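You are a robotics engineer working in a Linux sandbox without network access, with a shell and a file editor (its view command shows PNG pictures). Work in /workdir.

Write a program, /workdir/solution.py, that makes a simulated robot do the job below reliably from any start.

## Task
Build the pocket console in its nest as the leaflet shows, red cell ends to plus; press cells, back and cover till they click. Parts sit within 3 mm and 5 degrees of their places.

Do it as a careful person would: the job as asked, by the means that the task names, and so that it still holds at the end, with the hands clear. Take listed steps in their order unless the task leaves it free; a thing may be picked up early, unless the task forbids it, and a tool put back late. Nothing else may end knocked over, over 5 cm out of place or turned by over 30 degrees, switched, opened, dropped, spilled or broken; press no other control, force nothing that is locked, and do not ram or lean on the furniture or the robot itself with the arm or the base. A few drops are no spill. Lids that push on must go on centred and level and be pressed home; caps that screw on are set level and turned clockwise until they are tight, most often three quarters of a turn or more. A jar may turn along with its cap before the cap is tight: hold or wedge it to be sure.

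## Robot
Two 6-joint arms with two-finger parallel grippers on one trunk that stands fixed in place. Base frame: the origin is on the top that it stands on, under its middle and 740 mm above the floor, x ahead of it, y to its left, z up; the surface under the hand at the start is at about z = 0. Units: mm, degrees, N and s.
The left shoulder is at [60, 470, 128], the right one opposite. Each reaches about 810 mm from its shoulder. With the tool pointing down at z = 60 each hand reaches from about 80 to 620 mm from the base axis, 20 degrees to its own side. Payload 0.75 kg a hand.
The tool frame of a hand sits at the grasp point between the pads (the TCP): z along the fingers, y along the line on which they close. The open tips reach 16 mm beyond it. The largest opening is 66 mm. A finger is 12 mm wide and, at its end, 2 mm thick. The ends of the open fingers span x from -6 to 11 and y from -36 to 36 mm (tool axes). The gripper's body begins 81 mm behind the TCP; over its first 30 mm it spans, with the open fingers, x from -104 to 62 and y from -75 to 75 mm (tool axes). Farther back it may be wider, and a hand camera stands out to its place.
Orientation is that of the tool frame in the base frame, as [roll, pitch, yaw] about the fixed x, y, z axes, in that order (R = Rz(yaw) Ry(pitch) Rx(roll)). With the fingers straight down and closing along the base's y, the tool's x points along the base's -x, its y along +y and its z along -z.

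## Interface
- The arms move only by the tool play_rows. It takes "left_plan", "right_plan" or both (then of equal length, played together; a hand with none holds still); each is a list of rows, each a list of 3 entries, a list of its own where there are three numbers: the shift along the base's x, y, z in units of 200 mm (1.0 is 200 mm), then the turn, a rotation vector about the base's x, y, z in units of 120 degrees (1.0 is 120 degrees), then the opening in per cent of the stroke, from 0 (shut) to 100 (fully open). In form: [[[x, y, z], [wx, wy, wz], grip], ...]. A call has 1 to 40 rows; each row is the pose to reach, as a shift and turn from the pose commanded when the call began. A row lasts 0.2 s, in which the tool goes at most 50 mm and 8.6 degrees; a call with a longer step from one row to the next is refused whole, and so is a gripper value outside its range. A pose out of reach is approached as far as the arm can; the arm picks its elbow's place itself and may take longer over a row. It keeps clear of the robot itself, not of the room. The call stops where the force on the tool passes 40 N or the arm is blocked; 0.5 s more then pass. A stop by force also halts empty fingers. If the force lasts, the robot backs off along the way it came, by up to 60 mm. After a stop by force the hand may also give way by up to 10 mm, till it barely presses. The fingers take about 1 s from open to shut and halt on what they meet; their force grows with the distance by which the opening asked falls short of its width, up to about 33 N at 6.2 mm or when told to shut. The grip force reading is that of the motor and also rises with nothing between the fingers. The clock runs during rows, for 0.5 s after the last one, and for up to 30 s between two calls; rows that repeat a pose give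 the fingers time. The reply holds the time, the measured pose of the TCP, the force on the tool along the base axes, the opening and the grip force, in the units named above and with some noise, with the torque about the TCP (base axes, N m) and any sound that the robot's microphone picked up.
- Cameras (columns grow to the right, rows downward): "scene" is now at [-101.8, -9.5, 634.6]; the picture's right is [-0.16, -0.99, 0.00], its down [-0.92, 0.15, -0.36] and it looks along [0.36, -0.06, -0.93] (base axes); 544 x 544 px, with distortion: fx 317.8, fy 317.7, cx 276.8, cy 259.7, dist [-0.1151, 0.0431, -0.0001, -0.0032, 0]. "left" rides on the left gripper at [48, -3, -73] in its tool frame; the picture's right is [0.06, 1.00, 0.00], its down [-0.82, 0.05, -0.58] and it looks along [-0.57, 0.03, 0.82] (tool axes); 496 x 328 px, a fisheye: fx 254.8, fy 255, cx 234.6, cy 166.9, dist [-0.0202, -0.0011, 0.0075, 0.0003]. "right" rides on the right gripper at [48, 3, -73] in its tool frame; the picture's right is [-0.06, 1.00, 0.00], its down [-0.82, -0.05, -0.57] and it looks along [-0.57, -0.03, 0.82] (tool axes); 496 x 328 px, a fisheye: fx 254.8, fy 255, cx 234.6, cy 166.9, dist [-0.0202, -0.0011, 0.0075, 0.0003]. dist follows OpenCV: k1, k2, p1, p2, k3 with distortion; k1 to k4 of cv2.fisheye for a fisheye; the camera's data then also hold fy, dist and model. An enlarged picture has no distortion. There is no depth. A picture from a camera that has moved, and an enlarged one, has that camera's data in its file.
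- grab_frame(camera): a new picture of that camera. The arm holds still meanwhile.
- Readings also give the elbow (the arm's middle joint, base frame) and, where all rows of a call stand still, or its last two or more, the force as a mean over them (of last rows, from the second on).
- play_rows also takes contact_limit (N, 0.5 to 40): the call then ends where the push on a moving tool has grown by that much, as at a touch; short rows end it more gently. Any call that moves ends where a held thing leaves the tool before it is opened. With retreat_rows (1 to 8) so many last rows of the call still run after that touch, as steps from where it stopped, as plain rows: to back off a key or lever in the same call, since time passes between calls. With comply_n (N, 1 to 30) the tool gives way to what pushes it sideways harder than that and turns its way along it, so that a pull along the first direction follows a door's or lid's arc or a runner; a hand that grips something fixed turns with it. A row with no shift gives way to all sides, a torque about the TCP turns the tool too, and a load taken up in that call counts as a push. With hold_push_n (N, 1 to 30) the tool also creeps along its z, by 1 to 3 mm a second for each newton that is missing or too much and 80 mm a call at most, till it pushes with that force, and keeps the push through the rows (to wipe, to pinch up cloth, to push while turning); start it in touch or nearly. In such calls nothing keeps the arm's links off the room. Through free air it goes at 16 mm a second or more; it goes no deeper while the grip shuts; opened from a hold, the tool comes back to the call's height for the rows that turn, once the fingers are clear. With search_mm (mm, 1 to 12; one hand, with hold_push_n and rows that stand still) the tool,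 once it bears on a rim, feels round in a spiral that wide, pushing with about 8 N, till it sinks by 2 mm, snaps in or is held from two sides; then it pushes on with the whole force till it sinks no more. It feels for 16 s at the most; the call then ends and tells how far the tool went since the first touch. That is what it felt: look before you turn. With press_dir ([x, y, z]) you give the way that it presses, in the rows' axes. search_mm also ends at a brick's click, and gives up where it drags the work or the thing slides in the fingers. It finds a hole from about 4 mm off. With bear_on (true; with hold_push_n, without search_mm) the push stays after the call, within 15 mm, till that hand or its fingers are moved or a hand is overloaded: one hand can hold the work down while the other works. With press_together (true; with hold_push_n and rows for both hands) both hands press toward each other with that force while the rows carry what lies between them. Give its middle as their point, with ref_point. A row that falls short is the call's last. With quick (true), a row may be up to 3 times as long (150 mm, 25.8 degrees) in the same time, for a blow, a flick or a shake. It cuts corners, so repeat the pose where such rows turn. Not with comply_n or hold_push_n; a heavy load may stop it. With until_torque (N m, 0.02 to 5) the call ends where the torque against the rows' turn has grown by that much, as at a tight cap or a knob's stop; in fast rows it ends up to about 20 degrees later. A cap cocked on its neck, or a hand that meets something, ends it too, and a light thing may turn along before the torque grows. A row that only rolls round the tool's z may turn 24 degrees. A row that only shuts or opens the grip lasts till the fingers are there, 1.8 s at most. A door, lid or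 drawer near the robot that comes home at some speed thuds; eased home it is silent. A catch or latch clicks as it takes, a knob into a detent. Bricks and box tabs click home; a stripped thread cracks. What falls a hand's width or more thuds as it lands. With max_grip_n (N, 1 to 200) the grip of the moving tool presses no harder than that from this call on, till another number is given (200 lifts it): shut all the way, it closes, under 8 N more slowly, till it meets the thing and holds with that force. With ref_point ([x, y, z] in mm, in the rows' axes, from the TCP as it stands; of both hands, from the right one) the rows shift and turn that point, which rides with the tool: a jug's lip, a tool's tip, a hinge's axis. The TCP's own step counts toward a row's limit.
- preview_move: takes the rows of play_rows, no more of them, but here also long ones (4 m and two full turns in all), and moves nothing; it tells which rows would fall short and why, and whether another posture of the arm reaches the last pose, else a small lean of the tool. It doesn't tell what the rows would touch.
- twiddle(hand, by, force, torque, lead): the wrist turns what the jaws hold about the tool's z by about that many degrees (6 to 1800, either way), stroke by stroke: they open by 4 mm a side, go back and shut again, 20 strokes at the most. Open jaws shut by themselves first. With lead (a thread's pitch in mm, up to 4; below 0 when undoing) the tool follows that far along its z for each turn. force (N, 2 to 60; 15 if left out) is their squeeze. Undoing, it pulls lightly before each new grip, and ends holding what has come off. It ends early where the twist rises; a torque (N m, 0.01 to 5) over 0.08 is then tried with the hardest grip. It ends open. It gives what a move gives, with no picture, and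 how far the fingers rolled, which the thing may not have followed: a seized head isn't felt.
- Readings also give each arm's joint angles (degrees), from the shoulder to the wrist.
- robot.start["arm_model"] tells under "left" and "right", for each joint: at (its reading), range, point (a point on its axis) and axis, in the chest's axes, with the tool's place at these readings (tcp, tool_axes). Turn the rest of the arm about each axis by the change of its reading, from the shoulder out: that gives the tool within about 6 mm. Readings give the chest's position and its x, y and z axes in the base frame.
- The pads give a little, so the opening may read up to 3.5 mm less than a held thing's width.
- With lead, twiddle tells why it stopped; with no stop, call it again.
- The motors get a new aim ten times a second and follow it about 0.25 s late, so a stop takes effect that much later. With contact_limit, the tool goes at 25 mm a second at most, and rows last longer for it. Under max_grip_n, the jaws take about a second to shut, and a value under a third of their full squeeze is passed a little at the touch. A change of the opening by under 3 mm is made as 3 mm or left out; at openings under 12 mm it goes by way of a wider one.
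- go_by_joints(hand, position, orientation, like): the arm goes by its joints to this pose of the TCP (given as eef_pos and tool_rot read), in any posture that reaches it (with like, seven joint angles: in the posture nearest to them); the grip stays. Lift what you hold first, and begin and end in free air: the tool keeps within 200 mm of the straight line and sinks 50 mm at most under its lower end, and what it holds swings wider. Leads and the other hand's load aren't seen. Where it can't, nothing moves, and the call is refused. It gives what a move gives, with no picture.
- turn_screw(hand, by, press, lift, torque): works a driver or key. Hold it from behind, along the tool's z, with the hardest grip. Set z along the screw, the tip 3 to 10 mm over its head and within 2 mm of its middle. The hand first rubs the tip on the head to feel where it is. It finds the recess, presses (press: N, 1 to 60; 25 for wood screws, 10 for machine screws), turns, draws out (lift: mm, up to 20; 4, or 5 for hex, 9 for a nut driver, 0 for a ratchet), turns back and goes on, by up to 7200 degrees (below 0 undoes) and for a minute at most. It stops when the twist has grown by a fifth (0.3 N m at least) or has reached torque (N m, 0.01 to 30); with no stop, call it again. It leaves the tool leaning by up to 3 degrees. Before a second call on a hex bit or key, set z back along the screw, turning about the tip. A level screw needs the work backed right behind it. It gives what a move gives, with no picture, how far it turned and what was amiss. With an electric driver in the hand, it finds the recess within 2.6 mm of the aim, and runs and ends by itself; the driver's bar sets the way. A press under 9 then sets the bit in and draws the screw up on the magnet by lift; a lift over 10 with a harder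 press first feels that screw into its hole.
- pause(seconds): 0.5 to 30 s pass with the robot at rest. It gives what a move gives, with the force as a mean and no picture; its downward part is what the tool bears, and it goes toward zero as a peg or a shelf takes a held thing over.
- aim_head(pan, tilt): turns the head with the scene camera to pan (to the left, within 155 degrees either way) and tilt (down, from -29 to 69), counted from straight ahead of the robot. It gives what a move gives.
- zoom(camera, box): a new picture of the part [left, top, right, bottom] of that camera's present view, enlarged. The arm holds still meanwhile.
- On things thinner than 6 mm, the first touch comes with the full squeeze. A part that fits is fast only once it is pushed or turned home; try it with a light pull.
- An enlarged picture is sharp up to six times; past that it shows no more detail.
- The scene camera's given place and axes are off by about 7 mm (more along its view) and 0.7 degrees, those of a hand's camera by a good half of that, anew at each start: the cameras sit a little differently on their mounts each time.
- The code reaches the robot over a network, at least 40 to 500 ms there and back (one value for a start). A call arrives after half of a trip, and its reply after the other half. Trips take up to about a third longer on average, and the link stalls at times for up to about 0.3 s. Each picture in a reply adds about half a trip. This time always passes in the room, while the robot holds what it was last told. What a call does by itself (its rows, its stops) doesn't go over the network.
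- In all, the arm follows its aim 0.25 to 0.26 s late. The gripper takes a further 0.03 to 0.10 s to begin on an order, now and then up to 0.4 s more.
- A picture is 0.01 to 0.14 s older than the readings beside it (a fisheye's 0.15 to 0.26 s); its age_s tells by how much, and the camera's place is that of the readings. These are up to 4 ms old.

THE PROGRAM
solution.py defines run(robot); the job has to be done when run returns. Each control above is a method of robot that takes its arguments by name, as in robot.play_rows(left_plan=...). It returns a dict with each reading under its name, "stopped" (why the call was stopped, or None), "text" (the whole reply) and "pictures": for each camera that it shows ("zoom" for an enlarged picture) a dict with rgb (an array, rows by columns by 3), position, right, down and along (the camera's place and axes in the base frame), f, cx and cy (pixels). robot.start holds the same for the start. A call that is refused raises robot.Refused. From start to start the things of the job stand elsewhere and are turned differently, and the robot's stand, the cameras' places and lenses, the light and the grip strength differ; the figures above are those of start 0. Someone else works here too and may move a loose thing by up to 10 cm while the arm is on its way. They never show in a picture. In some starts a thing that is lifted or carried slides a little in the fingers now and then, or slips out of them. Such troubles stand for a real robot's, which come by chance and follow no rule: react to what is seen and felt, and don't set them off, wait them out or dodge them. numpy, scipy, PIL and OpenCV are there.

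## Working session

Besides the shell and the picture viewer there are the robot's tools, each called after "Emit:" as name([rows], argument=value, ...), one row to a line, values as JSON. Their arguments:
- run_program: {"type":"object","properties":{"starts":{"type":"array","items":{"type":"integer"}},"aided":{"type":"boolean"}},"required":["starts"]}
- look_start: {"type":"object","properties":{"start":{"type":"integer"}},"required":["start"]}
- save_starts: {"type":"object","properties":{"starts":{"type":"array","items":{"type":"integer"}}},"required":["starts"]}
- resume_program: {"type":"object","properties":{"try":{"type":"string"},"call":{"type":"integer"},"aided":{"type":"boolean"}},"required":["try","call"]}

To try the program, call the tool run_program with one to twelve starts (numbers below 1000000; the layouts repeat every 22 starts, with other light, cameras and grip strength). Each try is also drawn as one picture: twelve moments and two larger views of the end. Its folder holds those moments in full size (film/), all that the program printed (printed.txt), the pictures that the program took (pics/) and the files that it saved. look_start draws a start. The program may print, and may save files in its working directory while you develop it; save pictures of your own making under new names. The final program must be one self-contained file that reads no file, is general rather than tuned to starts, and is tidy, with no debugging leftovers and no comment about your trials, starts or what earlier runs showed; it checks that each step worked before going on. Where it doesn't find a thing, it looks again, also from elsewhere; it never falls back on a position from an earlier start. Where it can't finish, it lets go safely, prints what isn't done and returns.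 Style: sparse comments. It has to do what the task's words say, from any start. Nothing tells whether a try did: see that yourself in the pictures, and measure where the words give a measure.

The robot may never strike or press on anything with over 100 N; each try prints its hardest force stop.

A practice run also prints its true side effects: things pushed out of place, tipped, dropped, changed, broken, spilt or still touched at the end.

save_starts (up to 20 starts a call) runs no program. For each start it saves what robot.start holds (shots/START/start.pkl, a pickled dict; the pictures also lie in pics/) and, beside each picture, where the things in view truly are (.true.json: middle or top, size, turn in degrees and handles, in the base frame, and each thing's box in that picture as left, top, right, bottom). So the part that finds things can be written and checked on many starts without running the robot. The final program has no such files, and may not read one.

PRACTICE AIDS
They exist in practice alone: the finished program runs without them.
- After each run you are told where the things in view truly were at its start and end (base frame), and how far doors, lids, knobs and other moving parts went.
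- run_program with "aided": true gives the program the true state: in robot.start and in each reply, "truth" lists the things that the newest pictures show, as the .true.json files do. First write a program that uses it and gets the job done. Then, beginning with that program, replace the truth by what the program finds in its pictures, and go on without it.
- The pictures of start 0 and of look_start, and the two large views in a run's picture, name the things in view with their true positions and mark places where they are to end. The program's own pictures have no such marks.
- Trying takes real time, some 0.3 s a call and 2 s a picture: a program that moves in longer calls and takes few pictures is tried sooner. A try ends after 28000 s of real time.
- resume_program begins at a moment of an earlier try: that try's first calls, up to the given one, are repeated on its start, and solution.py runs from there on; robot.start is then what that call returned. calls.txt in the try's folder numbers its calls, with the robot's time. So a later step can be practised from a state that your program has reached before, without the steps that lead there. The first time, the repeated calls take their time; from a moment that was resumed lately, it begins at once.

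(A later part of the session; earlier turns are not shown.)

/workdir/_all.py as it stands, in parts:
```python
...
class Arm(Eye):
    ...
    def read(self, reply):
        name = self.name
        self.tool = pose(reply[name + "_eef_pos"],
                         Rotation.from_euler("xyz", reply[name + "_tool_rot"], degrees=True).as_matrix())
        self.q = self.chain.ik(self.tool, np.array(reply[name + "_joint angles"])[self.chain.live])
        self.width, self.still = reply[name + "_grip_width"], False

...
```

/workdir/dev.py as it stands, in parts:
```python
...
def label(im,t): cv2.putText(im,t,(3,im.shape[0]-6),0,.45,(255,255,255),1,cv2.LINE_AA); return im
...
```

```bash
cd /workdir && ls runs/051_start229 runs/051_start229/pics | head -40; cat runs/051_start229/printed.txt; head -c 3000 runs/051_start229/calls.txt; echo; wc -l runs/051_start229/calls.txt; tail -n 20 runs/051_start229/calls.txt | cut -c1-300
```

```text
runs/051_start229:
calls.txt
film
film.png
pics
printed.txt
solution.py

runs/051_start229/pics:
000_left.json
000_left.png
000_right.json
000_right.png
000_scene.json
000_scene.png
002_scene.json
002_scene.png
010_scene.json
010_scene.png
011_zoom.json
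011_zoom.png
012_scene.json
012_scene.png
013_zoom.json
013_zoom.png
014_scene.json
014_scene.png
015_zoom.json
015_zoom.png
016_zoom.json
016_zoom.png
017_zoom.json
017_zoom.png
018_zoom.json
018_zoom.png
019_zoom.json
019_zoom.png
020_zoom.json
020_zoom.png
021_zoom.json
Stopped because the right arm was stopped: stopped in row 2 (right hand): the force on the tool passed its limit at 40 N (the readings are from after the stop); the commanded pose is now the measured one. Not fitted: speaker, screen, teal key, orange key, cross key, left shoulder key, right shoulder key, oval pad, round pad, board, far cell, near cell, back, cover.
1 1.2 s aim_head
2 1.4 s grab_frame
3 1.9 s preview_move
4 4.8 s play_rows
5 5.7 s go_by_joints
6 5.9 s preview_move
7 8.4 s play_rows
8 9.3 s go_by_joints
9 9.5 s grab_frame
10 10.2 s zoom
11 11.9 s grab_frame
12 12.4 s zoom
13 14.0 s grab_frame
14 14.9 s zoom
15 16.3 s zoom
16 16.6 s zoom
17 17.0 s zoom
18 17.3 s zoom
19 17.9 s zoom
20 18.7 s zoom
21 20.0 s play_rows
22 20.9 s play_rows
23 21.1 s zoom
24 21.4 s zoom
25 24.2 s play_rows
26 25.1 s play_rows
27 25.3 s zoom
28 27.8 s play_rows
29 28.0 s preview_move
30 30.3 s play_rows
31 31.2 s play_rows
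32 32.1 s play_rows
33 32.3 s grab_frame
34 33.8 s preview_move
35 38.8 s play_rows
36 39.6 s play_rows
37 39.8 s grab_frame
38 40.9 s preview_move
39 44.4 s play_rows
40 45.3 s play_rows
41 45.5 s grab_frame
42 46.9 s preview_move
43 51.2 s play_rows
44 52.1 s play_rows
45 52.3 s grab_frame
46 52.8 s preview_move
47 56.3 s play_rows
48 57.2 s play_rows
49 57.4 s grab_frame
50 57.8 s zoom
51 58.2 s preview_move
52 61.5 s play_rows
53 62.4 s play_rows
54 62.6 s grab_frame
55 62.9 s zoom
56 63.5 s preview_move
57 71.9 s play_rows
58 72.8 s play_rows
59 72.9 s grab_frame
60 73.3 s zoom
61 81.2 s preview_move
62 87.3 s play_rows
63 87.5 s zoom
64 87.9 s zoom
65 88.2 s zoom
66 88.5 s zoom
67 89.2 s zoom
68 89.9 s zoom
69 90.8 s preview_move
70 94.1 s play_rows
71 95.0 s play_rows
72 95.2 s grab_frame
73 95.5 s zoom
74 95.9 s preview_move
75 98.8 s play_rows
76 99.7 s play_rows
77 99.9 s grab_frame
78 100.3 s zoom
79 100.8 s preview_move
80 108.6 s play_rows
81 109.5 s play_rows
82 109.6 s grab_frame
83 110.0 s zoom
84 117.6 s preview_move
85 122.9 s play_rows
86 123.1 s zoom
87 123.4 s zoom
88 123.8 s zoom
89 124.1 s zoom
90 124.8 s zoom
91 125.5 s zoom
92 126.4 s preview_move
93 129.5 s play_rows
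94 130.4 s play_rows
95 130.6 s grab_frame
96 131.0 s zoom
97 131.4 s preview_move
98 134.5 s play_rows
99 135.4 s play_rows
100 135.6 s grab_frame
101 136.0 s zoom
102 136.5 s preview_move
103 144.4 s play_rows
104 145.3 s play_rows
105 145.5 s grab_frame
106 145.8 s zoom
107 153.1 s preview_move
108 159.0 s play_rows
109 159.2 s zoom
110 159.5 s zoom
111 159.8 s zoom
112 160.2 s zoom
113 160.9 s zoom
114 161.5 s zoom
115 162.4 s preview_move
116 166.7 s play_rows
117 167.6 s play_rows
118 167.8 s grab_frame
119 168.2 s zoom
120 168.8 s preview_move
121 169.5 s preview_move
122 169.8 s preview_move
123 170.2 s preview_move
124 170.8 s preview_move
125 171.2 s preview_move
126 178.9 s play_rows
127 179.8 s play_rows
128 180.0 s grab_frame
129 180.3 s zoom
130 181.8 s preview_move
131 182.6 s preview_move
132 183.0 s preview_move
133 190.2 s play_rows
134 195.7 s play_rows
135 196.6 s play_rows
136 196.7 s grab_frame
137 197.1 s zoom
138 206.0 s preview_move
139 212.1 s play_rows
140 213.8 s play_rows
141 216.5 s play_rows
142 238.6 s preview_move
143 238.9 s preview_move
144 239.1 s preview_move
145 239.4 s preview_move
146 239.7 s preview_move
147 240.0 s preview_move
148 240.2 s preview_move
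149 240.5 s pre
1205 runs/051_start229/calls.txt
1186 1522.0 s preview_move
1187 1522.2 s preview_move
1188 1522.5 s preview_move
1189 1522.8 s preview_move
1190 1523.1 s preview_move
1191 1523.4 s preview_move
1192 1525.2 s preview_move
1193 1529.5 s play_rows
1194 1530.4 s play_rows
1195 1530.6 s grab_frame
1196 1530.9 s zoom
1197 1532.7 s play_rows
1198 1533.8 s play_rows
1199 1535.0 s play_rows
1200 1536.3 s play_rows
1201 1536.5 s preview_move
1202 1538.0 s play_rows
1203 1538.9 s go_by_joints
1204 1539.1 s preview_move
1205 1542.8 s play_rows
```

View /workdir/runs/051_start229/film.png

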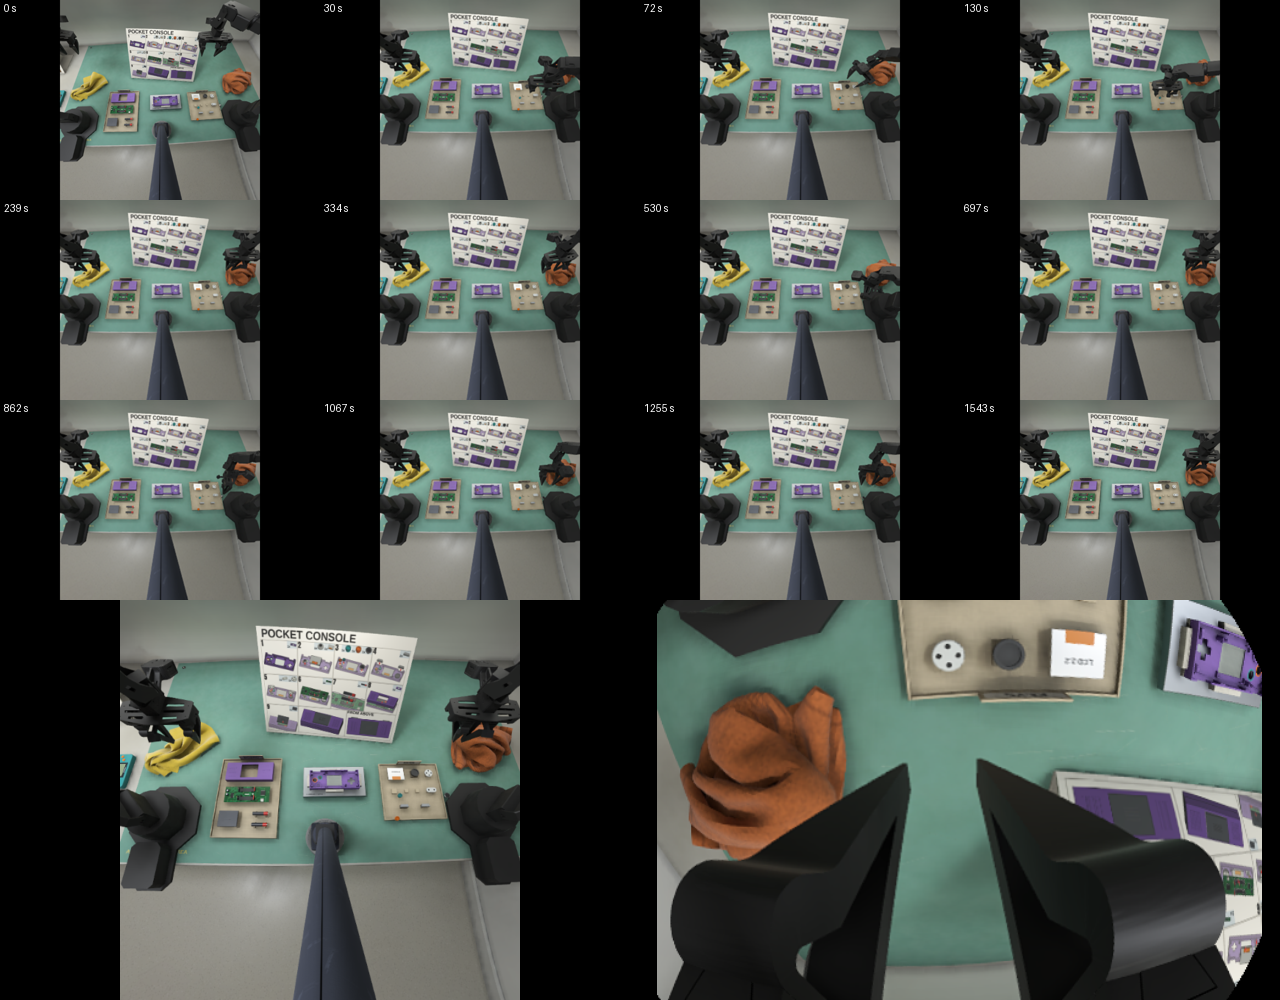

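```bash
cd /workdir && python - <<'E'
import itertools
L=[l.split() for l in open('runs/051_start229/calls.txt')]
out=[]
for k,g in itertools.groupby(L,key=lambda l:l[3]):
    g=list(g); out.append(f"{g[0][0]}:{k[:4]}x{len(g)}" if len(g)>1 else k[:4])
print(' '.join(out[100:]))
E
ls runs/051_start229/pics/*.png | xargs -n1 basename | tr '\n' ' '; cat exp/log.py | head -120; cat dev2.py
```

```text
223:zoomx3 play prev 228:playx2 grab zoom 232:prevx4 236:playx2 grab zoom 240:prevx4 244:playx3 grab zoom prev 250:playx3 253:prevx25 278:playx2 grab zoom 282:playx13 prev play go_b prev play 300:zoomx3 play prev 305:playx2 grab zoom 309:prevx7 316:playx2 grab zoom 320:prevx4 324:playx3 grab zoom prev 330:playx3 333:prevx26 359:playx2 grab zoom 363:playx12 prev play go_b prev play 380:zoomx3 play prev 385:playx2 grab zoom 389:prevx6 395:playx2 grab zoom prev 400:playx2 grab zoom prev 405:playx2 407:prevx28 435:playx2 grab zoom 439:playx12 prev play go_b prev play 456:zoomx3 play prev 461:playx2 grab zoom 465:prevx4 469:playx2 grab zoom 473:prevx3 476:playx3 grab zoom prev 482:playx3 485:prevx60 545:playx2 grab zoom 549:playx15 prev play go_b prev play 569:zoomx3 play prev 574:playx2 grab zoom 578:prevx4 582:playx2 grab zoom 586:prevx3 589:playx3 grab zoom prev 595:playx3 598:prevx63 661:playx2 grab zoom 665:playx12 prev play go_b prev play 682:zoomx3 play prev 687:playx3 grab zoom 692:prevx6 698:playx2 grab zoom prev 703:playx2 grab zoom prev 708:playx2 710:prevx40 750:playx2 grab zoom 754:playx10 prev play go_b prev play 769:zoomx3 play prev 774:playx2 grab zoom 778:prevx2 780:playx2 grab zoom 784:prevx4 788:playx3 grab zoom prev 794:playx2 796:zoomx6 prev 803:playx2 grab zoom 807:prevx4 811:playx2 grab zoom 815:prevx3 818:playx4 grab zoom prev 825:playx3 828:prevx16 844:playx2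 grab zoom 848:playx4 prev play go_b prev play 857:zoomx3 play prev 862:playx2 grab zoom prev 867:playx2 grab zoom 871:prevx3 874:playx3 grab zoom prev 880:playx3 883:prevx17 900:playx2 grab zoom 904:playx11 prev play go_b prev play 920:zoomx3 play prev 925:playx2 grab zoom prev 930:playx2 grab zoom 934:prevx3 937:playx3 grab zoom prev 943:playx3 946:prevx38 984:playx2 grab zoom 988:playx16 prev play go_b prev play 1009:zoomx3 play prev 1014:playx2 grab zoom prev 1019:playx2 grab zoom 1023:prevx3 1026:playx3 grab zoom prev 1032:playx3 1035:prevx36 1071:playx2 grab zoom 1075:playx12 prev play go_b prev play 1092:zoomx3 play prev 1097:playx2 grab zoom prev 1102:playx2 grab zoom 1106:prevx3 1109:playx3 grab zoom prev 1115:playx3 1118:prevx75 1193:playx2 grab zoom 1197:playx4 prev play go_b prev play
000_left.png 000_right.png 000_scene.png 002_scene.png 010_scene.png 011_zoom.png 012_scene.png 013_zoom.png 014_scene.png 015_zoom.png 016_zoom.png 017_zoom.png 018_zoom.png 019_zoom.png 020_zoom.png 021_zoom.png 025_zoom.png 026_zoom.png 030_zoom.png 037_right.png 042_right.png 047_right.png 052_right.png 057_right.png 058_zoom.png 063_right.png 064_zoom.png 069_right.png 070_zoom.png 075_zoom.png 076_zoom.png 077_zoom.png 078_zoom.png 079_zoom.png 080_zoom.png 085_right.png 086_zoom.png 091_right.png 092_zoom.png 097_right.png 098_zoom.png 102_zoom.png 103_zoom.png 1042_right.png 1043_zoom.png 104_zoom.png 1066_zoom.png 1067_zoom.png 1068_zoom.png 106_zoom.png 1073_right.png 1074_zoom.png 1078_right.png 1079_zoom.png 107_zoom.png 1086_right.png 1087_zoom.png 108_zoom.png 1131_right.png 1132_zoom.png 113_right.png 114_zoom.png 1150_zoom.png 1151_zoom.png 1152_zoom.png 1157_right.png 1158_zoom.png 1162_right.png 1163_zoom.png 1170_right.png 1171_zoom.png 118_right.png 119_zoom.png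 124_right.png 1254_right.png 1255_zoom.png 125_zoom.png 129_zoom.png 130_zoom.png 131_zoom.png 132_zoom.png 133_zoom.png 134_zoom.png 139_right.png 140_zoom.png 151_right.png 152_zoom.png 160_right.png 161_zoom.png 232_right.png 234_zoom.png 252_zoom.png 253_zoom.png 254_zoom.png 259_right.png 260_zoom.png 268_right.png 269_zoom.png 278_right.png 279_zoom.png 314_right.png 315_zoom.png 335_zoom.png 336_zoom.png 337_zoom.png 342_right.png 343_zoom.png 354_right.png 355_zoom.png 363_right.png 364_zoom.png 399_right.png 400_zoom.png 419_zoom.png 420_zoom.png 421_zoom.png 427_right.png 428_zoom.png 437_right.png 438_zoom.png 442_right.png 443_zoom.png 479_right.png 480_zoom.png 498_zoom.png 499_zoom.png 500_zoom.png 506_right.png 507_zoom.png 514_right.png 515_zoom.png 522_right.png 523_zoom.png 592_right.png 593_zoom.png 615_zoom.png 616_zoom.png 617_zoom.png 622_right.png 623_zoom.png 630_right.png 631_zoom.png 639_right.png 640_zoom.png 711_right.png 712_zoom.png 731_zoom.png 732_zoom.png 733_zoom.png 739_right.png 740_zoom.png 749_right.png 750_zoom.png 754_right.png 755_zoom.png 802_right.png 803_zoom.png 820_zoom.png 821_zoom.png 822_zoom.png 827_right.png 828_zoom.png 833_right.png 834_zoom.png 843_right.png 844_zoom.png 848_zoom.png 849_zoom.png 850_zoom.png 851_zoom.png 852_zoom.png 853_zoom.png 857_right.png 858_zoom.png 865_right.png 866_zoom.png 874_right.png 875_zoom.png 899_right.png 900_zoom.png 910_zoom.png 911_zoom.png 912_zoom.png 918_right.png 919_zoom.png 923_right.png 924_zoom.png 931_right.png 932_zoom.png 957_right.png 958_zoom.png 975_zoom.png 976_zoom.png 977_zoom.png 982_right.png 983_zoom.png 987_right.png 988_zoom.png 995_right.png 996_zoom.png 

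import pickle, time
LOG=[]; _P=[]; T00=time.time()
def say(*a):
    _P.append(' '.join(str(np.round(x,2)) if isinstance(x,(float,np.ndarray,np.floating)) else str(x) for x in a)); open('say.txt','a').write(_P[-1]+'\n')
np.set_printoptions(precision=2,suppress=True,linewidth=200,legacy="1.25")
NPIC=[0]; VIEWS={}; NOW=[0.0]; BENCH=[None]
_pic=Eye.picture
def _picture(self,point=None,radius=0.0):
    v=_pic(self,point,radius); NPIC[0]+=1; v.n=NPIC[0]; v.eye=self.name; v.width=getattr(self,'width',0)
    d={k:x for k,x in v.__dict__.items() if k not in('rgb','own','slopes')}; d['hand']=self.T; d['t']=NOW[0]; d['q']=getattr(self,'q',None)
    d['jpg']=cv2.imencode('.jpg',v.rgb[...,::-1],[cv2.IMWRITE_JPEG_QUALITY,96,cv2.IMWRITE_JPEG_SAMPLING_FACTOR,cv2.IMWRITE_JPEG_SAMPLING_FACTOR_444])[1]
    b=BENCH[0]
    if b: d['world']={t.name:t.T for t in b.fixtures+[p for p in b.parts if b.ground(p) is not None]}
    VIEWS[v.n]=d
    return v
Eye.picture=_picture
_read=Arm.read
_se=Arm.settle
def _settle(self):
    T0=self.T; n0=len(LOG); _se(self); d=gap(T0,self.T)
    if np.linalg.norm(d[:3])>0.35: say('     DRIFT',d,len(LOG)-n0)
Arm.settle=_settle
def _rd(self,reply):
    _read(self,reply); NOW[0]=reply['time']; self.reply=reply
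    LOG.append(dict(kind='read',arm=self.name,t=reply['time'],q=self.q.copy(),T=self.T if self in self.calibration.slots else None,cmd=getattr(self,'command',None),w=self.width,opening=getattr(self,'opening',66),f=reply[self.name+'_ft_force'],ff=reply[self.name+'_finger_force'],stopped=reply.get('stopped'),truth=reply.get('truth'),
       extra={k:v for k,v in reply.items() if not k.startswith(('stops','left','right','chest','head','pictures','text','truth','time','stopped','arm_model'))}))
    if LOG[-1]['extra'] or reply.get('stopped'): say('     EXTRA',LOG[-1]['extra'],reply.get('stopped'))
    for line in reply.get('text','').split('\n'):
        if any(w in line.lower() for w in ('click','sound','thud','heard')): say('     TEXT',line)
Arm.read=_rd
import traceback
def _short(x):
    if isinstance(x,Fit): return f'Fit({x.score:.2f},{int(x.count)})'
    if isinstance(x,(Part,Fixture,Eye)): return x.name
    if isinstance(x,np.ndarray) and x.shape==(4,4): return f'<{x[0,3]:.1f} {x[1,3]:.1f} {x[2,3]:.1f} l{lean(x):.0f}>'
    if isinstance(x,np.ndarray): return str(x) if x.size<7 else '..'
    if isinstance(x,(float,np.floating)): return f'{x:.2f}'
    if isinstance(x,(tuple,list)): return '('+' '.join(_short(y) for y in x[:7])+')'
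    if isinstance(x,Grip): return f'grip{x.width}/{x.centre[2]}'
    return str(x)[:40]
DEPTH=[0]
def watch(cls,name,args=True):
    f=getattr(cls,name)
    def g(self,*a,**k):
        t0=NOW[0]; n0=len(LOG); DEPTH[0]+=1; r='?'
        try:
            r=f(self,*a,**k); return r
        except Exception as e: r='!! '+str(e); raise
        finally:
            DEPTH[0]-=1; calls=sum(l['kind']=='read' for l in LOG[n0:])
            if name=='fit_in': say('     WALL',round(time.time()-T00),'cpu',round(time.process_time())); dump()
            say(f'{t0:4.0f}+{NOW[0]-t0:<3.0f}#{NPIC[0]:<3}'+' '*DEPTH[0]+name,*([_short(x) for x in a[:args if args is not True else 9]] if args else []),f'[{calls}]','->',r if isinstance(r,str) else _short(r),*([self.left(a[0]),gap(self.T,a[0])[3:].round(1)] if isinstance(self,Arm) else []))
            LOG.append(dict(kind='call',name=name,t0=t0,t=NOW[0],n0=n0,a=[x for x in a if isinstance(x,np.ndarray)]))
    setattr(cls,name,g)
for n in ('creep','guide','align'): watch(Arm,n,1)
for n in ('take_stock','study','locate','choose_grasp','resting','pick','set_down','seat','let_go','fit_in','attempt','press','recover','look_round','calibrate'): watch(Builder,n,2)
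_lih=Builder.look_in_hand
def _look(self,arm):
    L=arm.load.local.copy(); n0=len(LOG); r=_lih(self,arm); m=shift(*arm.load.shape.middle); say('     in hand',f'#{NPIC[0]}',r,[round(l['score'],2) for l in LOG[n0:] if l['kind']=='fit'],gap(L@m,arm.load.local@m),'at',(arm.load.local@m)[:3,3],'hold z',(arm.hold@m)[2,3],'w',arm.width); return r
Builder.look_in_hand=_look
_fit=fit
def fit(views,shape,T,*a,**k):
    F=_fit(views,shape,T,*a,**k); b=BENCH[0]
    name=([t.name for t in [b.face,b.keys,b.boards]+b.parts if t.shape is shape] or ['other'])[0] if b else '?'
    LOG.append(dict(kind='fit',name=name,views=[getattr(v,'n',0) for v in views],T0=T,T=F.T,score=F.score,count=F.count,t=NOW[0]))
    return F
_obs=Calibration.observe
def _observe(self,eye,fixture,found):
    c=shift(*apply(inv(found.T),found.centre)); d=gap(fixture.T@c,found.T@c); _obs(self,eye,fixture,found)
    say(f'{NOW[0]:4.0f}    #{NPIC[0]:<3}   obs',eye.name,fixture.name,found.score,int(found.count),d,eye.trim)
Calibration.observe=_observe
_bi=Bench.__init__
def _binit(self,robot):
    _bi(self,robot); BENCH[0]=self
Bench.__init__=_binit
def dump(): pickle.dump(dict(log=LOG,views=VIEWS),open('log.pkl','wb'))
_sits=Builder.inspect
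def _s(self,arm,part):
    r=_sits(self,arm,part); F=[l for l in LOG if l['kind']=='fit'][-7 if part.shaky else -3:]; goal=part.base.T@part.seat; c=shift(*part.shape.middle); miss=gap(goal@c,part.like(part.T,goal)@c)
    say(f'{NOW[0]:4.0f}    #{NPIC[0]:<3}   SITS',part.name,np.round(r,1),miss.round(1),round(max(f['score'] for f in F),2),'C'*self.robot.clicks); return r
Builder.inspect=_s
_push=Arm.push
def _p(self,way):
    T=self.T; _push(self,way); say('     push',gap(T,self.T),'z',self.T[2,3],'f',np.array(self.reply[self.name+'_ft_force']),BENCH[0].robot.clicks)
Arm.push=_p
_cf=Arm.can_follow
def _c(self,path):
    pm=self.robot.preview_move; box=[]
    class R:
        def preview_move(s,**k): r=pm(**k); box.append(r['text']); return r
    robot,self.robot=self.robot,R()
    try: r=_cf(self,path)
    finally: self.robot=robot
    if not r: say('     ORACLE',len(path),round(min(map(self.leeway,path))),self.posed(q=path[-1])[:3,3].round(),box[0][28:130])
    return r
Arm.can_follow=_c
_mv=Arm.move
def _m(self,*poses):
    _mv(self,*poses); LOG.append(dict(kind='move',arm=self.name,t=NOW[0],miss=gap(poses[-1],self.T),T=poses[-1]))
Arm.move=_m
_run=run
def run(robot):
    try: _run(robot)
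    except Exception: say(traceback.format_exc()[-1500:]); print('CRASH')
    finally: dump()

_ga=Listener.__getattr__
def _g(self,control):
    f=_ga(self,control)
    def c(**k):
        r=f(**k)
        if r.get('heard'): say('     HEARD',control,r['heard'],self.clicks)
        return r
    return c
Listener.__getattr__=_g
import pickle,json,glob,sys,os,time
src=''.join(open(f).read() for f in sorted(glob.glob('/workdir/src/*.py')))
open('/workdir/_all.py','w').write(src)
_d=open('/workdir/dev.py').read()
exec(compile(src,'/workdir/_all.py','exec'))
exec(_d[_d.index('def start(s)'):])
_l=open('/workdir/exp/lib0.py').read(); exec(_l[_l.index('def pack('):_l.index('def jump(')])
np.set_printoptions(precision=2,suppress=True,linewidth=200)
def truth(s):
    th={}
    for f in sorted(glob.glob(f'/workdir/shots/{s}/pics/*.true.json')):
        for t in json.load(open(f))['things']: th.setdefault((t['name'],tuple(round(c) for c in t.get('centre',[0]))),t)
    return list(th.values())
class Fx: pass
NAMES={'orange key':'round orange keycap','teal key':'round teal keycap','cross key':'cross keycap','speaker':'small speaker'}
PARTS={p.name:p for p in parts_list(Fx(),Fx(),Fx())}
SHAPES={'face':face_shape(),'key tray':key_tray_shape(),'board tray':board_tray_shape(),**{n:p.shape for n,p in PARTS.items()}}
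NEST=nest_shape()
def runlog(d):
    d=d if os.path.isdir(d) else '/workdir/runs/'+d
    return pickle.load(open(d+'/log.pkl','rb'))
def getview(L,n):
    d=L['views'][n]; v=View.__new__(View); v.__dict__.update(d); v.slopes={}; v.rgb=cv2.imdecode(d['jpg'],1)[...,::-1].copy()
    v.own=[] if d['eye']=='scene' else [(jaws(round(2*d['width'])/2),d['hand'])]
    return v
def world(v,*without):
    W=getattr(v,'world',{}); return [TABLE,FEET]+([(NEST,W['face'])] if 'face' in W else [])+[(SHAPES[n],T) for n,T in W.items() if n not in without]+v.own
def show(run,ns,names=None,size=300,cols=5,gain=1.3,fits=True,count=250):
    L=runlog(run) if isinstance(run,str) else run; ims=[]
    for n in ns:
        v=getview(L,n); F=[l for l in L['log'] if l['kind']=='fit' and n in l['views'] and l['name'] in SHAPES]
        k=size/v.size[0]; t=str(n)
        if F and fits:
            f=max(F,key=lambda l:l['score']); im=overlay(v,[(SHAPES[f['name']],f['T'])],world(v,f['name']),k=k,count=count,gain=gain); t+=f" {f['name'][:12]} {f['score']:.2f}"
        else: im=overlay(v,[],k=k,gain=gain)
        ims.append(label(im,t))
    return ims
def out(ims,cols=5):
    if os.path.exists('v/a.png'): os.remove('v/a.png')
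    savepng('v/a.png',grid_im(ims,cols))
def trace(run,t0,t1,ref=None):
    L=runlog(run) if isinstance(run,str) else run; R=[l for l in L['log'] if l['kind']=='read' and t0<=l['t']<=t1]
    T0=R[0]['T']; C0=R[0]['cmd']; ref=T0[:3,3] if ref is None else np.array(ref)
    for l in R: print('%.0f'%l['t'],'at',l['T'][:3,3]-ref,'cmd',(l['cmd']@TIP)[:3,3]-(C0@TIP)[:3,3]+T0[:3,3]-ref,'rot',gap(T0,l['T'])[3:].round(1),'f',np.round(l['f']).astype(int),l['w'],l['ff'])
def crop(v,c,r,size=300,gain=1.4):
    c=np.array(c,float); k=size/(2*r); M=np.array([[k,0,size/2-k*c[0]],[0,k,size/2-k*c[1]]]); im=cv2.warpAffine(v.rgb,M,(size,size),flags=cv2.INTER_CUBIC)
    return np.clip(255*(im/255.)**(1/gain),0,255).astype(np.uint8)
def trace2(run,t0,t1,ref,s=0,arm='right'):
    L=runlog(run) if isinstance(run,str) else run; ch=chain(start(s),arm); R=[l for l in L['log'] if l['kind']=='read' and l['arm']==arm and t0<=l['t']<=t1]; T0=R[0]['T']
    K=np.array([130.,130,227,78,100,20])
    for l in R:
        q=l['q']; T,J=ch.forward(q); J[:3]+=np.radians(np.cross(J[3:].T,T[:3,:3]@TIP[:3,3]).T); r=np.linalg.norm((T[:3,3]-ch.point[1])[:2])
        lag=ch.ik(l['cmd'],q)-q-[0,-.5-.0015*r,-.3,0,.02,0]
        print('%.0f'%l['t'],l['T'][:3,3]-ref,'lag',lag[:5],'rot',gap(T0,l['T'])[3:].round(1),'f',np.round(l['f']).astype(int),l['w'],l['ff'])
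def scat(x,y,c,title='',size=350):
    im=np.full((size,size,3),255,np.uint8); x=np.asarray(x,float); y=np.asarray(y,float)
    X=25+(x-x.min())/np.ptp(x)*(size-35); Y=size-25-(y-y.min())/np.ptp(y)*(size-45)
    for a,b,k in zip(X,Y,c): cv2.circle(im,(int(a),int(b)),2,tuple(int(v) for v in k),-1)
    cv2.putText(im,f'{title} x {x.min():.0f}..{x.max():.0f} y {y.min():.0f}..{y.max():.0f}',(3,12),0,.42,(0,0,0)); return im
```

```bash
cd /workdir && python - <<'E'
exec(open('dev2.py').read())
ims=[]
for n in ['140_zoom','152_zoom','161_zoom','234_zoom','260_zoom','269_zoom','315_zoom','400_zoom','480_zoom','593_zoom','712_zoom','803_zoom','900_zoom','958_zoom','1255_zoom']:
    im=cv2.imread(f'runs/051_start229/pics/{n}.png')[...,::-1]; im=cv2.resize(im,(280,280)); im=np.clip(255*(im/255.)**(1/1.4),0,255).astype(np.uint8)
    ims.append(label(im,n))
out(ims,5)
E
```

```text
(no output)
```

View /workdir/v/a.png

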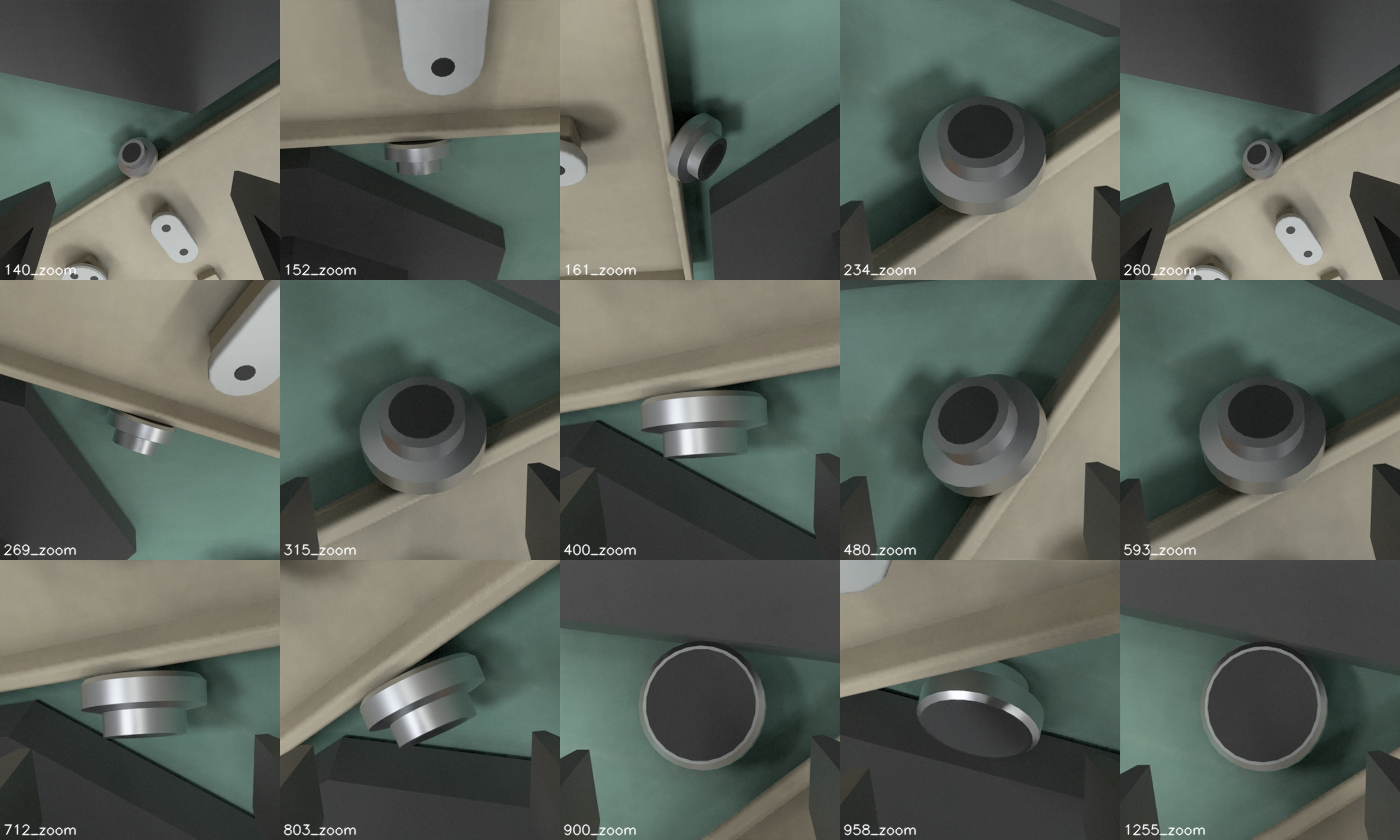

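```bash
cd /workdir && python - <<'E'
import itertools
L=[l.split() for l in open('runs/051_start225/calls.txt')]
out=[]
for k,g in itertools.groupby(L,key=lambda l:l[3]):
    g=list(g); out.append(f"{g[0][0]}:{k[:4]}x{len(g)}" if len(g)>1 else k[:4])
print(' '.join(out[-130:]))
E
ls runs/051_start225/pics/*.png | xargs -n1 basename | sort -n | tail -n 60 | tr '\n' ' '; cat exp/e21.py exp/e22.py; cat t38.py
```

```text
grab zoom 1016:playx9 zoom 1026:playx6 zoom prev 1034:playx2 1036:grabx2 zoom prev 1040:playx4 1044:grabx2 zoom 1047:playx17 prev 1065:playx2 grab zoom prev 1070:playx2 grab zoom prev 1075:playx19 prev 1095:playx2 grab zoom prev 1100:playx3 grab zoom 1105:prevx3 1108:playx2 grab zoom 1112:playx9 zoom 1122:playx6 zoom prev 1130:playx2 1132:grabx2 zoom prev 1136:playx5 1141:grabx2 zoom 1144:playx32 prev 1177:playx2 grab zoom prev 1182:playx2 grab zoom 1186:prevx2 1188:playx2 1190:grabx2 1192:playx12 grab 1205:playx6 grab prev 1213:playx2 grab prev 1217:playx3 1220:grabx2 prev 1223:playx4 1227:grabx2 1229:playx19 prev 1249:playx3 grab zoom prev 1255:playx2 grab zoom prev 1260:playx16 prev 1277:playx2 grab zoom prev 1282:playx2 grab zoom 1286:prevx2 1288:playx2 grab zoom 1292:playx12 zoom 1305:playx5 zoom prev 1312:playx2 grab zoom prev 1317:playx4 grab zoom 1323:playx16 prev 1340:playx2 grab zoom prev 1345:playx2 grab zoom prev 1350:playx16 prev 1367:playx2 grab zoom prev 1372:playx2 grab zoom prev play
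1094_left.png 1095_zoom.png 1101_left.png 1102_left.png 1103_zoom.png 1124_left.png 1125_zoom.png 1129_left.png 1130_zoom.png 1155_left.png 1156_zoom.png 1161_left.png 1162_zoom.png 1168_left.png 1169_zoom.png 1179_zoom.png 1186_zoom.png 1190_left.png 1191_left.png 1192_zoom.png 1199_left.png 1200_left.png 1201_zoom.png 1238_left.png 1239_zoom.png 1243_left.png 1244_zoom.png 1249_left.png 1250_left.png 1263_left.png 1270_left.png 1275_left.png 1280_left.png 1281_left.png 1287_left.png 1288_left.png 1312_left.png 1313_zoom.png 1317_left.png 1318_zoom.png 1339_left.png 1340_zoom.png 1345_left.png 1346_zoom.png 1351_left.png 1352_zoom.png 1365_zoom.png 1371_zoom.png 1375_left.png 1376_zoom.png 1382_left.png 1383_zoom.png 1403_left.png 1404_zoom.png 1408_left.png 1409_zoom.png 1431_left.png 1432_zoom.png 1436_left.png 1437_zoom.png # continue an earlier try: the first DONE parts are taken to be in their seats
def _run(robot):
    class R:
        def __getattr__(s,k): return getattr(robot,k)
    r=R(); r.start=dict(robot.start); r.start['pictures']={c:robot.grab_frame(camera=c)['pictures'][c] for c in ('scene','left','right')}
    b=Builder(Listener(r)); done,todo=b.parts[:DONE],b.parts[DONE:]
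    for arm in (b.left,b.right):
        arm.send([shift(z=40)@arm.command]); arm.regain()
    for p in done: p.on,p.local,p.known=p.base,p.seat,True
    b.calibration.enter(b.face,[170,FACEY,0,0],[3,3,.7,1]); b.fixtures.append(b.face)
    N={p.name:p for p in done}
    if 'near cell' in N: b.absorb(N['board'],N['far cell'],N['near cell'])
    if 'back' in N:
        b.absorb(N['back']); c=todo[0]; c.put(b.face,shift(150,90,10)); c.known=False
    b.park(b.left); b.park(b.right)
    say('face',b.survey(b.head,b.face,[b.overview(b.face)]))
    for fx in (b.keys,b.boards): say('found',fx.name,b.find_fixture(fx))
    for p in todo[:1]: b.finish(p)
    b.withdraw()
# continue an earlier try: the first DONE parts are taken to be in their seats
def _run(robot):
    class R:
        def __getattr__(s,k): return getattr(robot,k)
    r=R(); r.start=dict(robot.start); r.start['pictures']={c:robot.grab_frame(camera=c)['pictures'][c] for c in ('scene','left','right')}
    b=Builder(Listener(r)); done,todo=b.parts[:DONE],b.parts[DONE:]
    b.right.opening=37; b.recover(); print("risen", b.right.T[:3,3])
    for arm in (b.left,b.right):
        arm.send([shift(z=40)@arm.command]); arm.regain()
    for p in done: p.on,p.local,p.known=p.base,p.seat,True
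    b.calibration.enter(b.face,[170,FACEY,0,0],[3,3,.7,1]); b.fixtures.append(b.face)
    N={p.name:p for p in done}
    if 'near cell' in N: b.absorb(N['board'],N['far cell'],N['near cell'])
    if 'back' in N:
        b.absorb(N['back']); c=todo[0]; c.put(b.face,shift(150,90,10)); c.known=False
    b.park(b.left); b.park(b.right)
    say('face',b.survey(b.head,b.face,[b.overview(b.face)]))
    for fx in (b.keys,b.boards): say('found',fx.name,b.find_fixture(fx))
    for p in todo[:1]: b.finish(p)
    b.withdraw()
import glob,re
for d in sorted(glob.glob('runs/*/say.txt')):
    if int(d[5:8])<21: continue
    L=open(d).read().split('\n')
    out=[]
    for k,l in enumerate(L):
        if "EXTRA {'heard'" in l and ('snap' in l or 'click' in l):
            nxt=next((m for m in L[k+1:k+12] if re.search(r'guide|creep|push |let_go|align|press',m)),'')
            w=re.search(r'guide|creep|push |let_go|align|press',nxt); w=w.group(0).strip() if w else '?'
            s=next((m for m in L[k+1:] if 'SITS' in m),'')
            m=re.search(r'SITS (.*?) \[(.*?)\]',s)
            if m: out.append(f"{m.group(1)[:6]}:{w}:{m.group(2).split()[1]}")
    print(d[5:18],' '.join(out))
```

View /workdir/runs/051_start225/film.png

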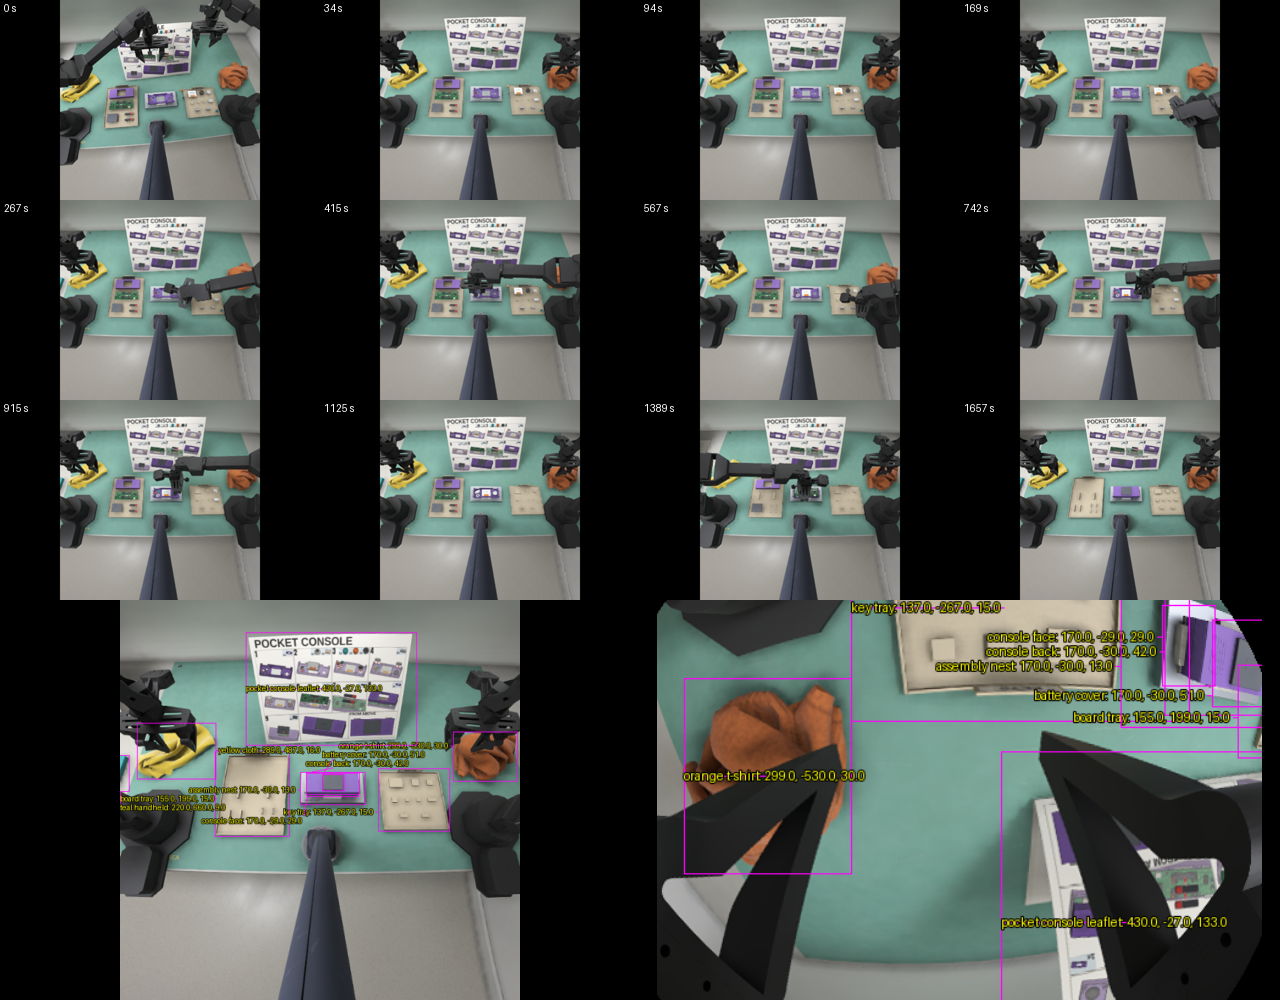

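```bash
cd /workdir && sed -n '1225,1290p' runs/051_start225/calls.txt | awk '{printf "%s:%s:%s ",$1,$2,substr($4,1,4)}'; python - <<'E'
exec(open('dev2.py').read())
ims=[]
for n in ['1244_zoom','1313_zoom','1318_zoom','1340_zoom','1346_zoom','1437_zoom']:
    im=cv2.imread(f'runs/051_start225/pics/{n}.png')[...,::-1]; im=cv2.resize(im,(480,480)); im=np.clip(255*(im/255.)**(1/1.3),0,255).astype(np.uint8)
    ims.append(label(im,n))
out(ims,3)
E
echo; python t38.py | tail -n 40
```

```text
1225:1481.6:play 1226:1482.6:play 1227:1482.8:grab 1228:1483.2:grab 1229:1484.6:play 1230:1485.7:play 1231:1486.9:play 1232:1488.0:play 1233:1489.2:play 1234:1490.4:play 1235:1491.5:play 1236:1492.7:play 1237:1493.9:play 1238:1495.0:play 1239:1496.2:play 1240:1497.4:play 1241:1498.7:play 1242:1501.1:play 1243:1502.3:play 1244:1503.4:play 1245:1504.6:play 1246:1505.8:play 1247:1507.3:play 1248:1507.5:prev 1249:1509.9:play 1250:1510.8:play 1251:1511.8:play 1252:1512.0:grab 1253:1512.5:zoom 1254:1512.9:prev 1255:1516.3:play 1256:1517.2:play 1257:1517.5:grab 1258:1518.0:zoom 1259:1518.5:prev 1260:1520.9:play 1261:1522.1:play 1262:1523.3:play 1263:1524.4:play 1264:1525.6:play 1265:1526.8:play 1266:1527.9:play 1267:1529.1:play 1268:1530.3:play 1269:1531.4:play 1270:1532.6:play 1271:1533.8:play 1272:1535.1:play 1273:1536.5:play 1274:1537.8:play 1275:1539.6:play 1276:1539.8:prev 1277:1542.2:play 1278:1543.1:play 1279:1543.3:grab 1280:1543.8:zoom 1281:1544.2:prev 1282:1547.5:play 1283:1548.5:play 1284:1548.7:grab 1285:1549.2:zoom 1286:1549.9:prev 1287:1550.2:prev 1288:1553.5:play 1289:1554.5:play 1290:1554.7:grab 
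027_start68/s far ce:push:0.6 near c:guide:0.7 back:push:0.8 cover:push:0.8
032_start100/ far ce:push:0.1 near c:push:1. back:push:0.6 cover:push:0.9
032_start102/ far ce:guide:0.2 near c:guide:0.1 back:push:0.3 cover:push:1.
032_start108/ far ce:push:0.1 near c:guide:0.7 back:push:0.1 cover:push:0.8
032_start130/ far ce:push:0.1 near c:push:0.5 back:push:0.3 cover:push:0.6
032_start152/ far ce:guide:0.4 near c:push:0.6 back:push:0.3 cover:push:0.1
032_start174/ far ce:guide:0.3 near c:push:0.9 back:push:0.3 cover:push:0.7
032_start86/s far ce:push:0. near c:push:0.7 back:push:0.5 cover:push:1.
032_start88/s far ce:guide:1.2 near c:guide:1.3 back:push:0.7 cover:push:0.7
032_start89/s far ce:guide:0.4 near c:guide:0.8 back:guide:0.2 cover:push:0.7
032_start91/s far ce:push:0.1 near c:guide:1.2 back:push:1.1 cover:push:0.7
032_start97/s far ce:guide:0.8 near c:guide:0.2 back:push:0.2 cover:push:1.1
032_start98/s far ce:guide:1.2 near c:guide:1.3 back:push:0.4 cover:push:0.8
041_start184/ 
042_start184/ cover:push:0.5
043_start198/ far ce:guide:1.1 near c:push:0.3 back:push:0.2 cover:push:0.6
043_start199/ far ce:push:1. near c:push:0. back:guide:0. cover:push:0.8
043_start200/ far ce:guide:0.2 near c:guide:0.1 back:push:0.4 cover:push:0.7
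043_start201/ far ce:guide:0.8 near c:push:1.3 back:push:0.4 cover:push:0.6
043_start202/ far ce:guide:0.7 near c:guide:1.5 back:push:0.8 cover:push:1.
043_start203/ far ce:guide:0.9 near c:guide:1.3 back:push:0.5 cover:push:0.5
043_start204/ far ce:push:0.6 near c:guide:1. back:push:0.1 cover:push:0.9
043_start205/ far ce:guide:0.3 near c:push:0.3 back:push:0.3 cover:push:0.9
043_start206/ far ce:push:0.5 near c:guide:1.2 back:push:0.4 cover:push:0.5
043_start207/ far ce:guide:0.8 near c:guide:1.4 back:creep:1.9 cover:push:0.8
043_start208/ 
043_start209/ far ce:guide:0.3 near c:guide:1.4 back:press:0.7 cover:push:0.9
049_start208/ 
050_start210/ far ce:push:0.1 near c:push:0.2 back:push:0.1 cover:push:0.5
050_start211/ far ce:guide:0.2 near c:guide:1.5 back:push:0.6 cover:push:0.8
050_start212/ far ce:guide:0.1 near c:push:1. back:push:0.2 cover:push:0.9
050_start213/ 
050_start214/ far ce:guide:0.3 near c:guide:1.3 back:push:0.3 cover:push:1.1
050_start215/ far ce:guide:0.4 near c:guide:0.2 back:push:0.3 cover:push:0.9
050_start216/ far ce:guide:0.3 near c:guide:0.1 back:push:0.2 cover:push:0.7
050_start217/ far ce:guide:0.2 near c:guide:0.4 back:push:0.4 cover:push:0.9
050_start218/ far ce:guide:0.1 near c:push:0.1 back:push:1.5 cover:push:0.8
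050_start219/ far ce:push:0.3 near c:guide:0.7 back:push:0.8 cover:guide:0.9
050_start220/ far ce:guide:0.1 near c:guide:0.6 back:push:0.3 cover:push:0.9
050_start221/ far ce:push:0.1 near c:push:0. back:push:0.1 cover:push:0.6
```

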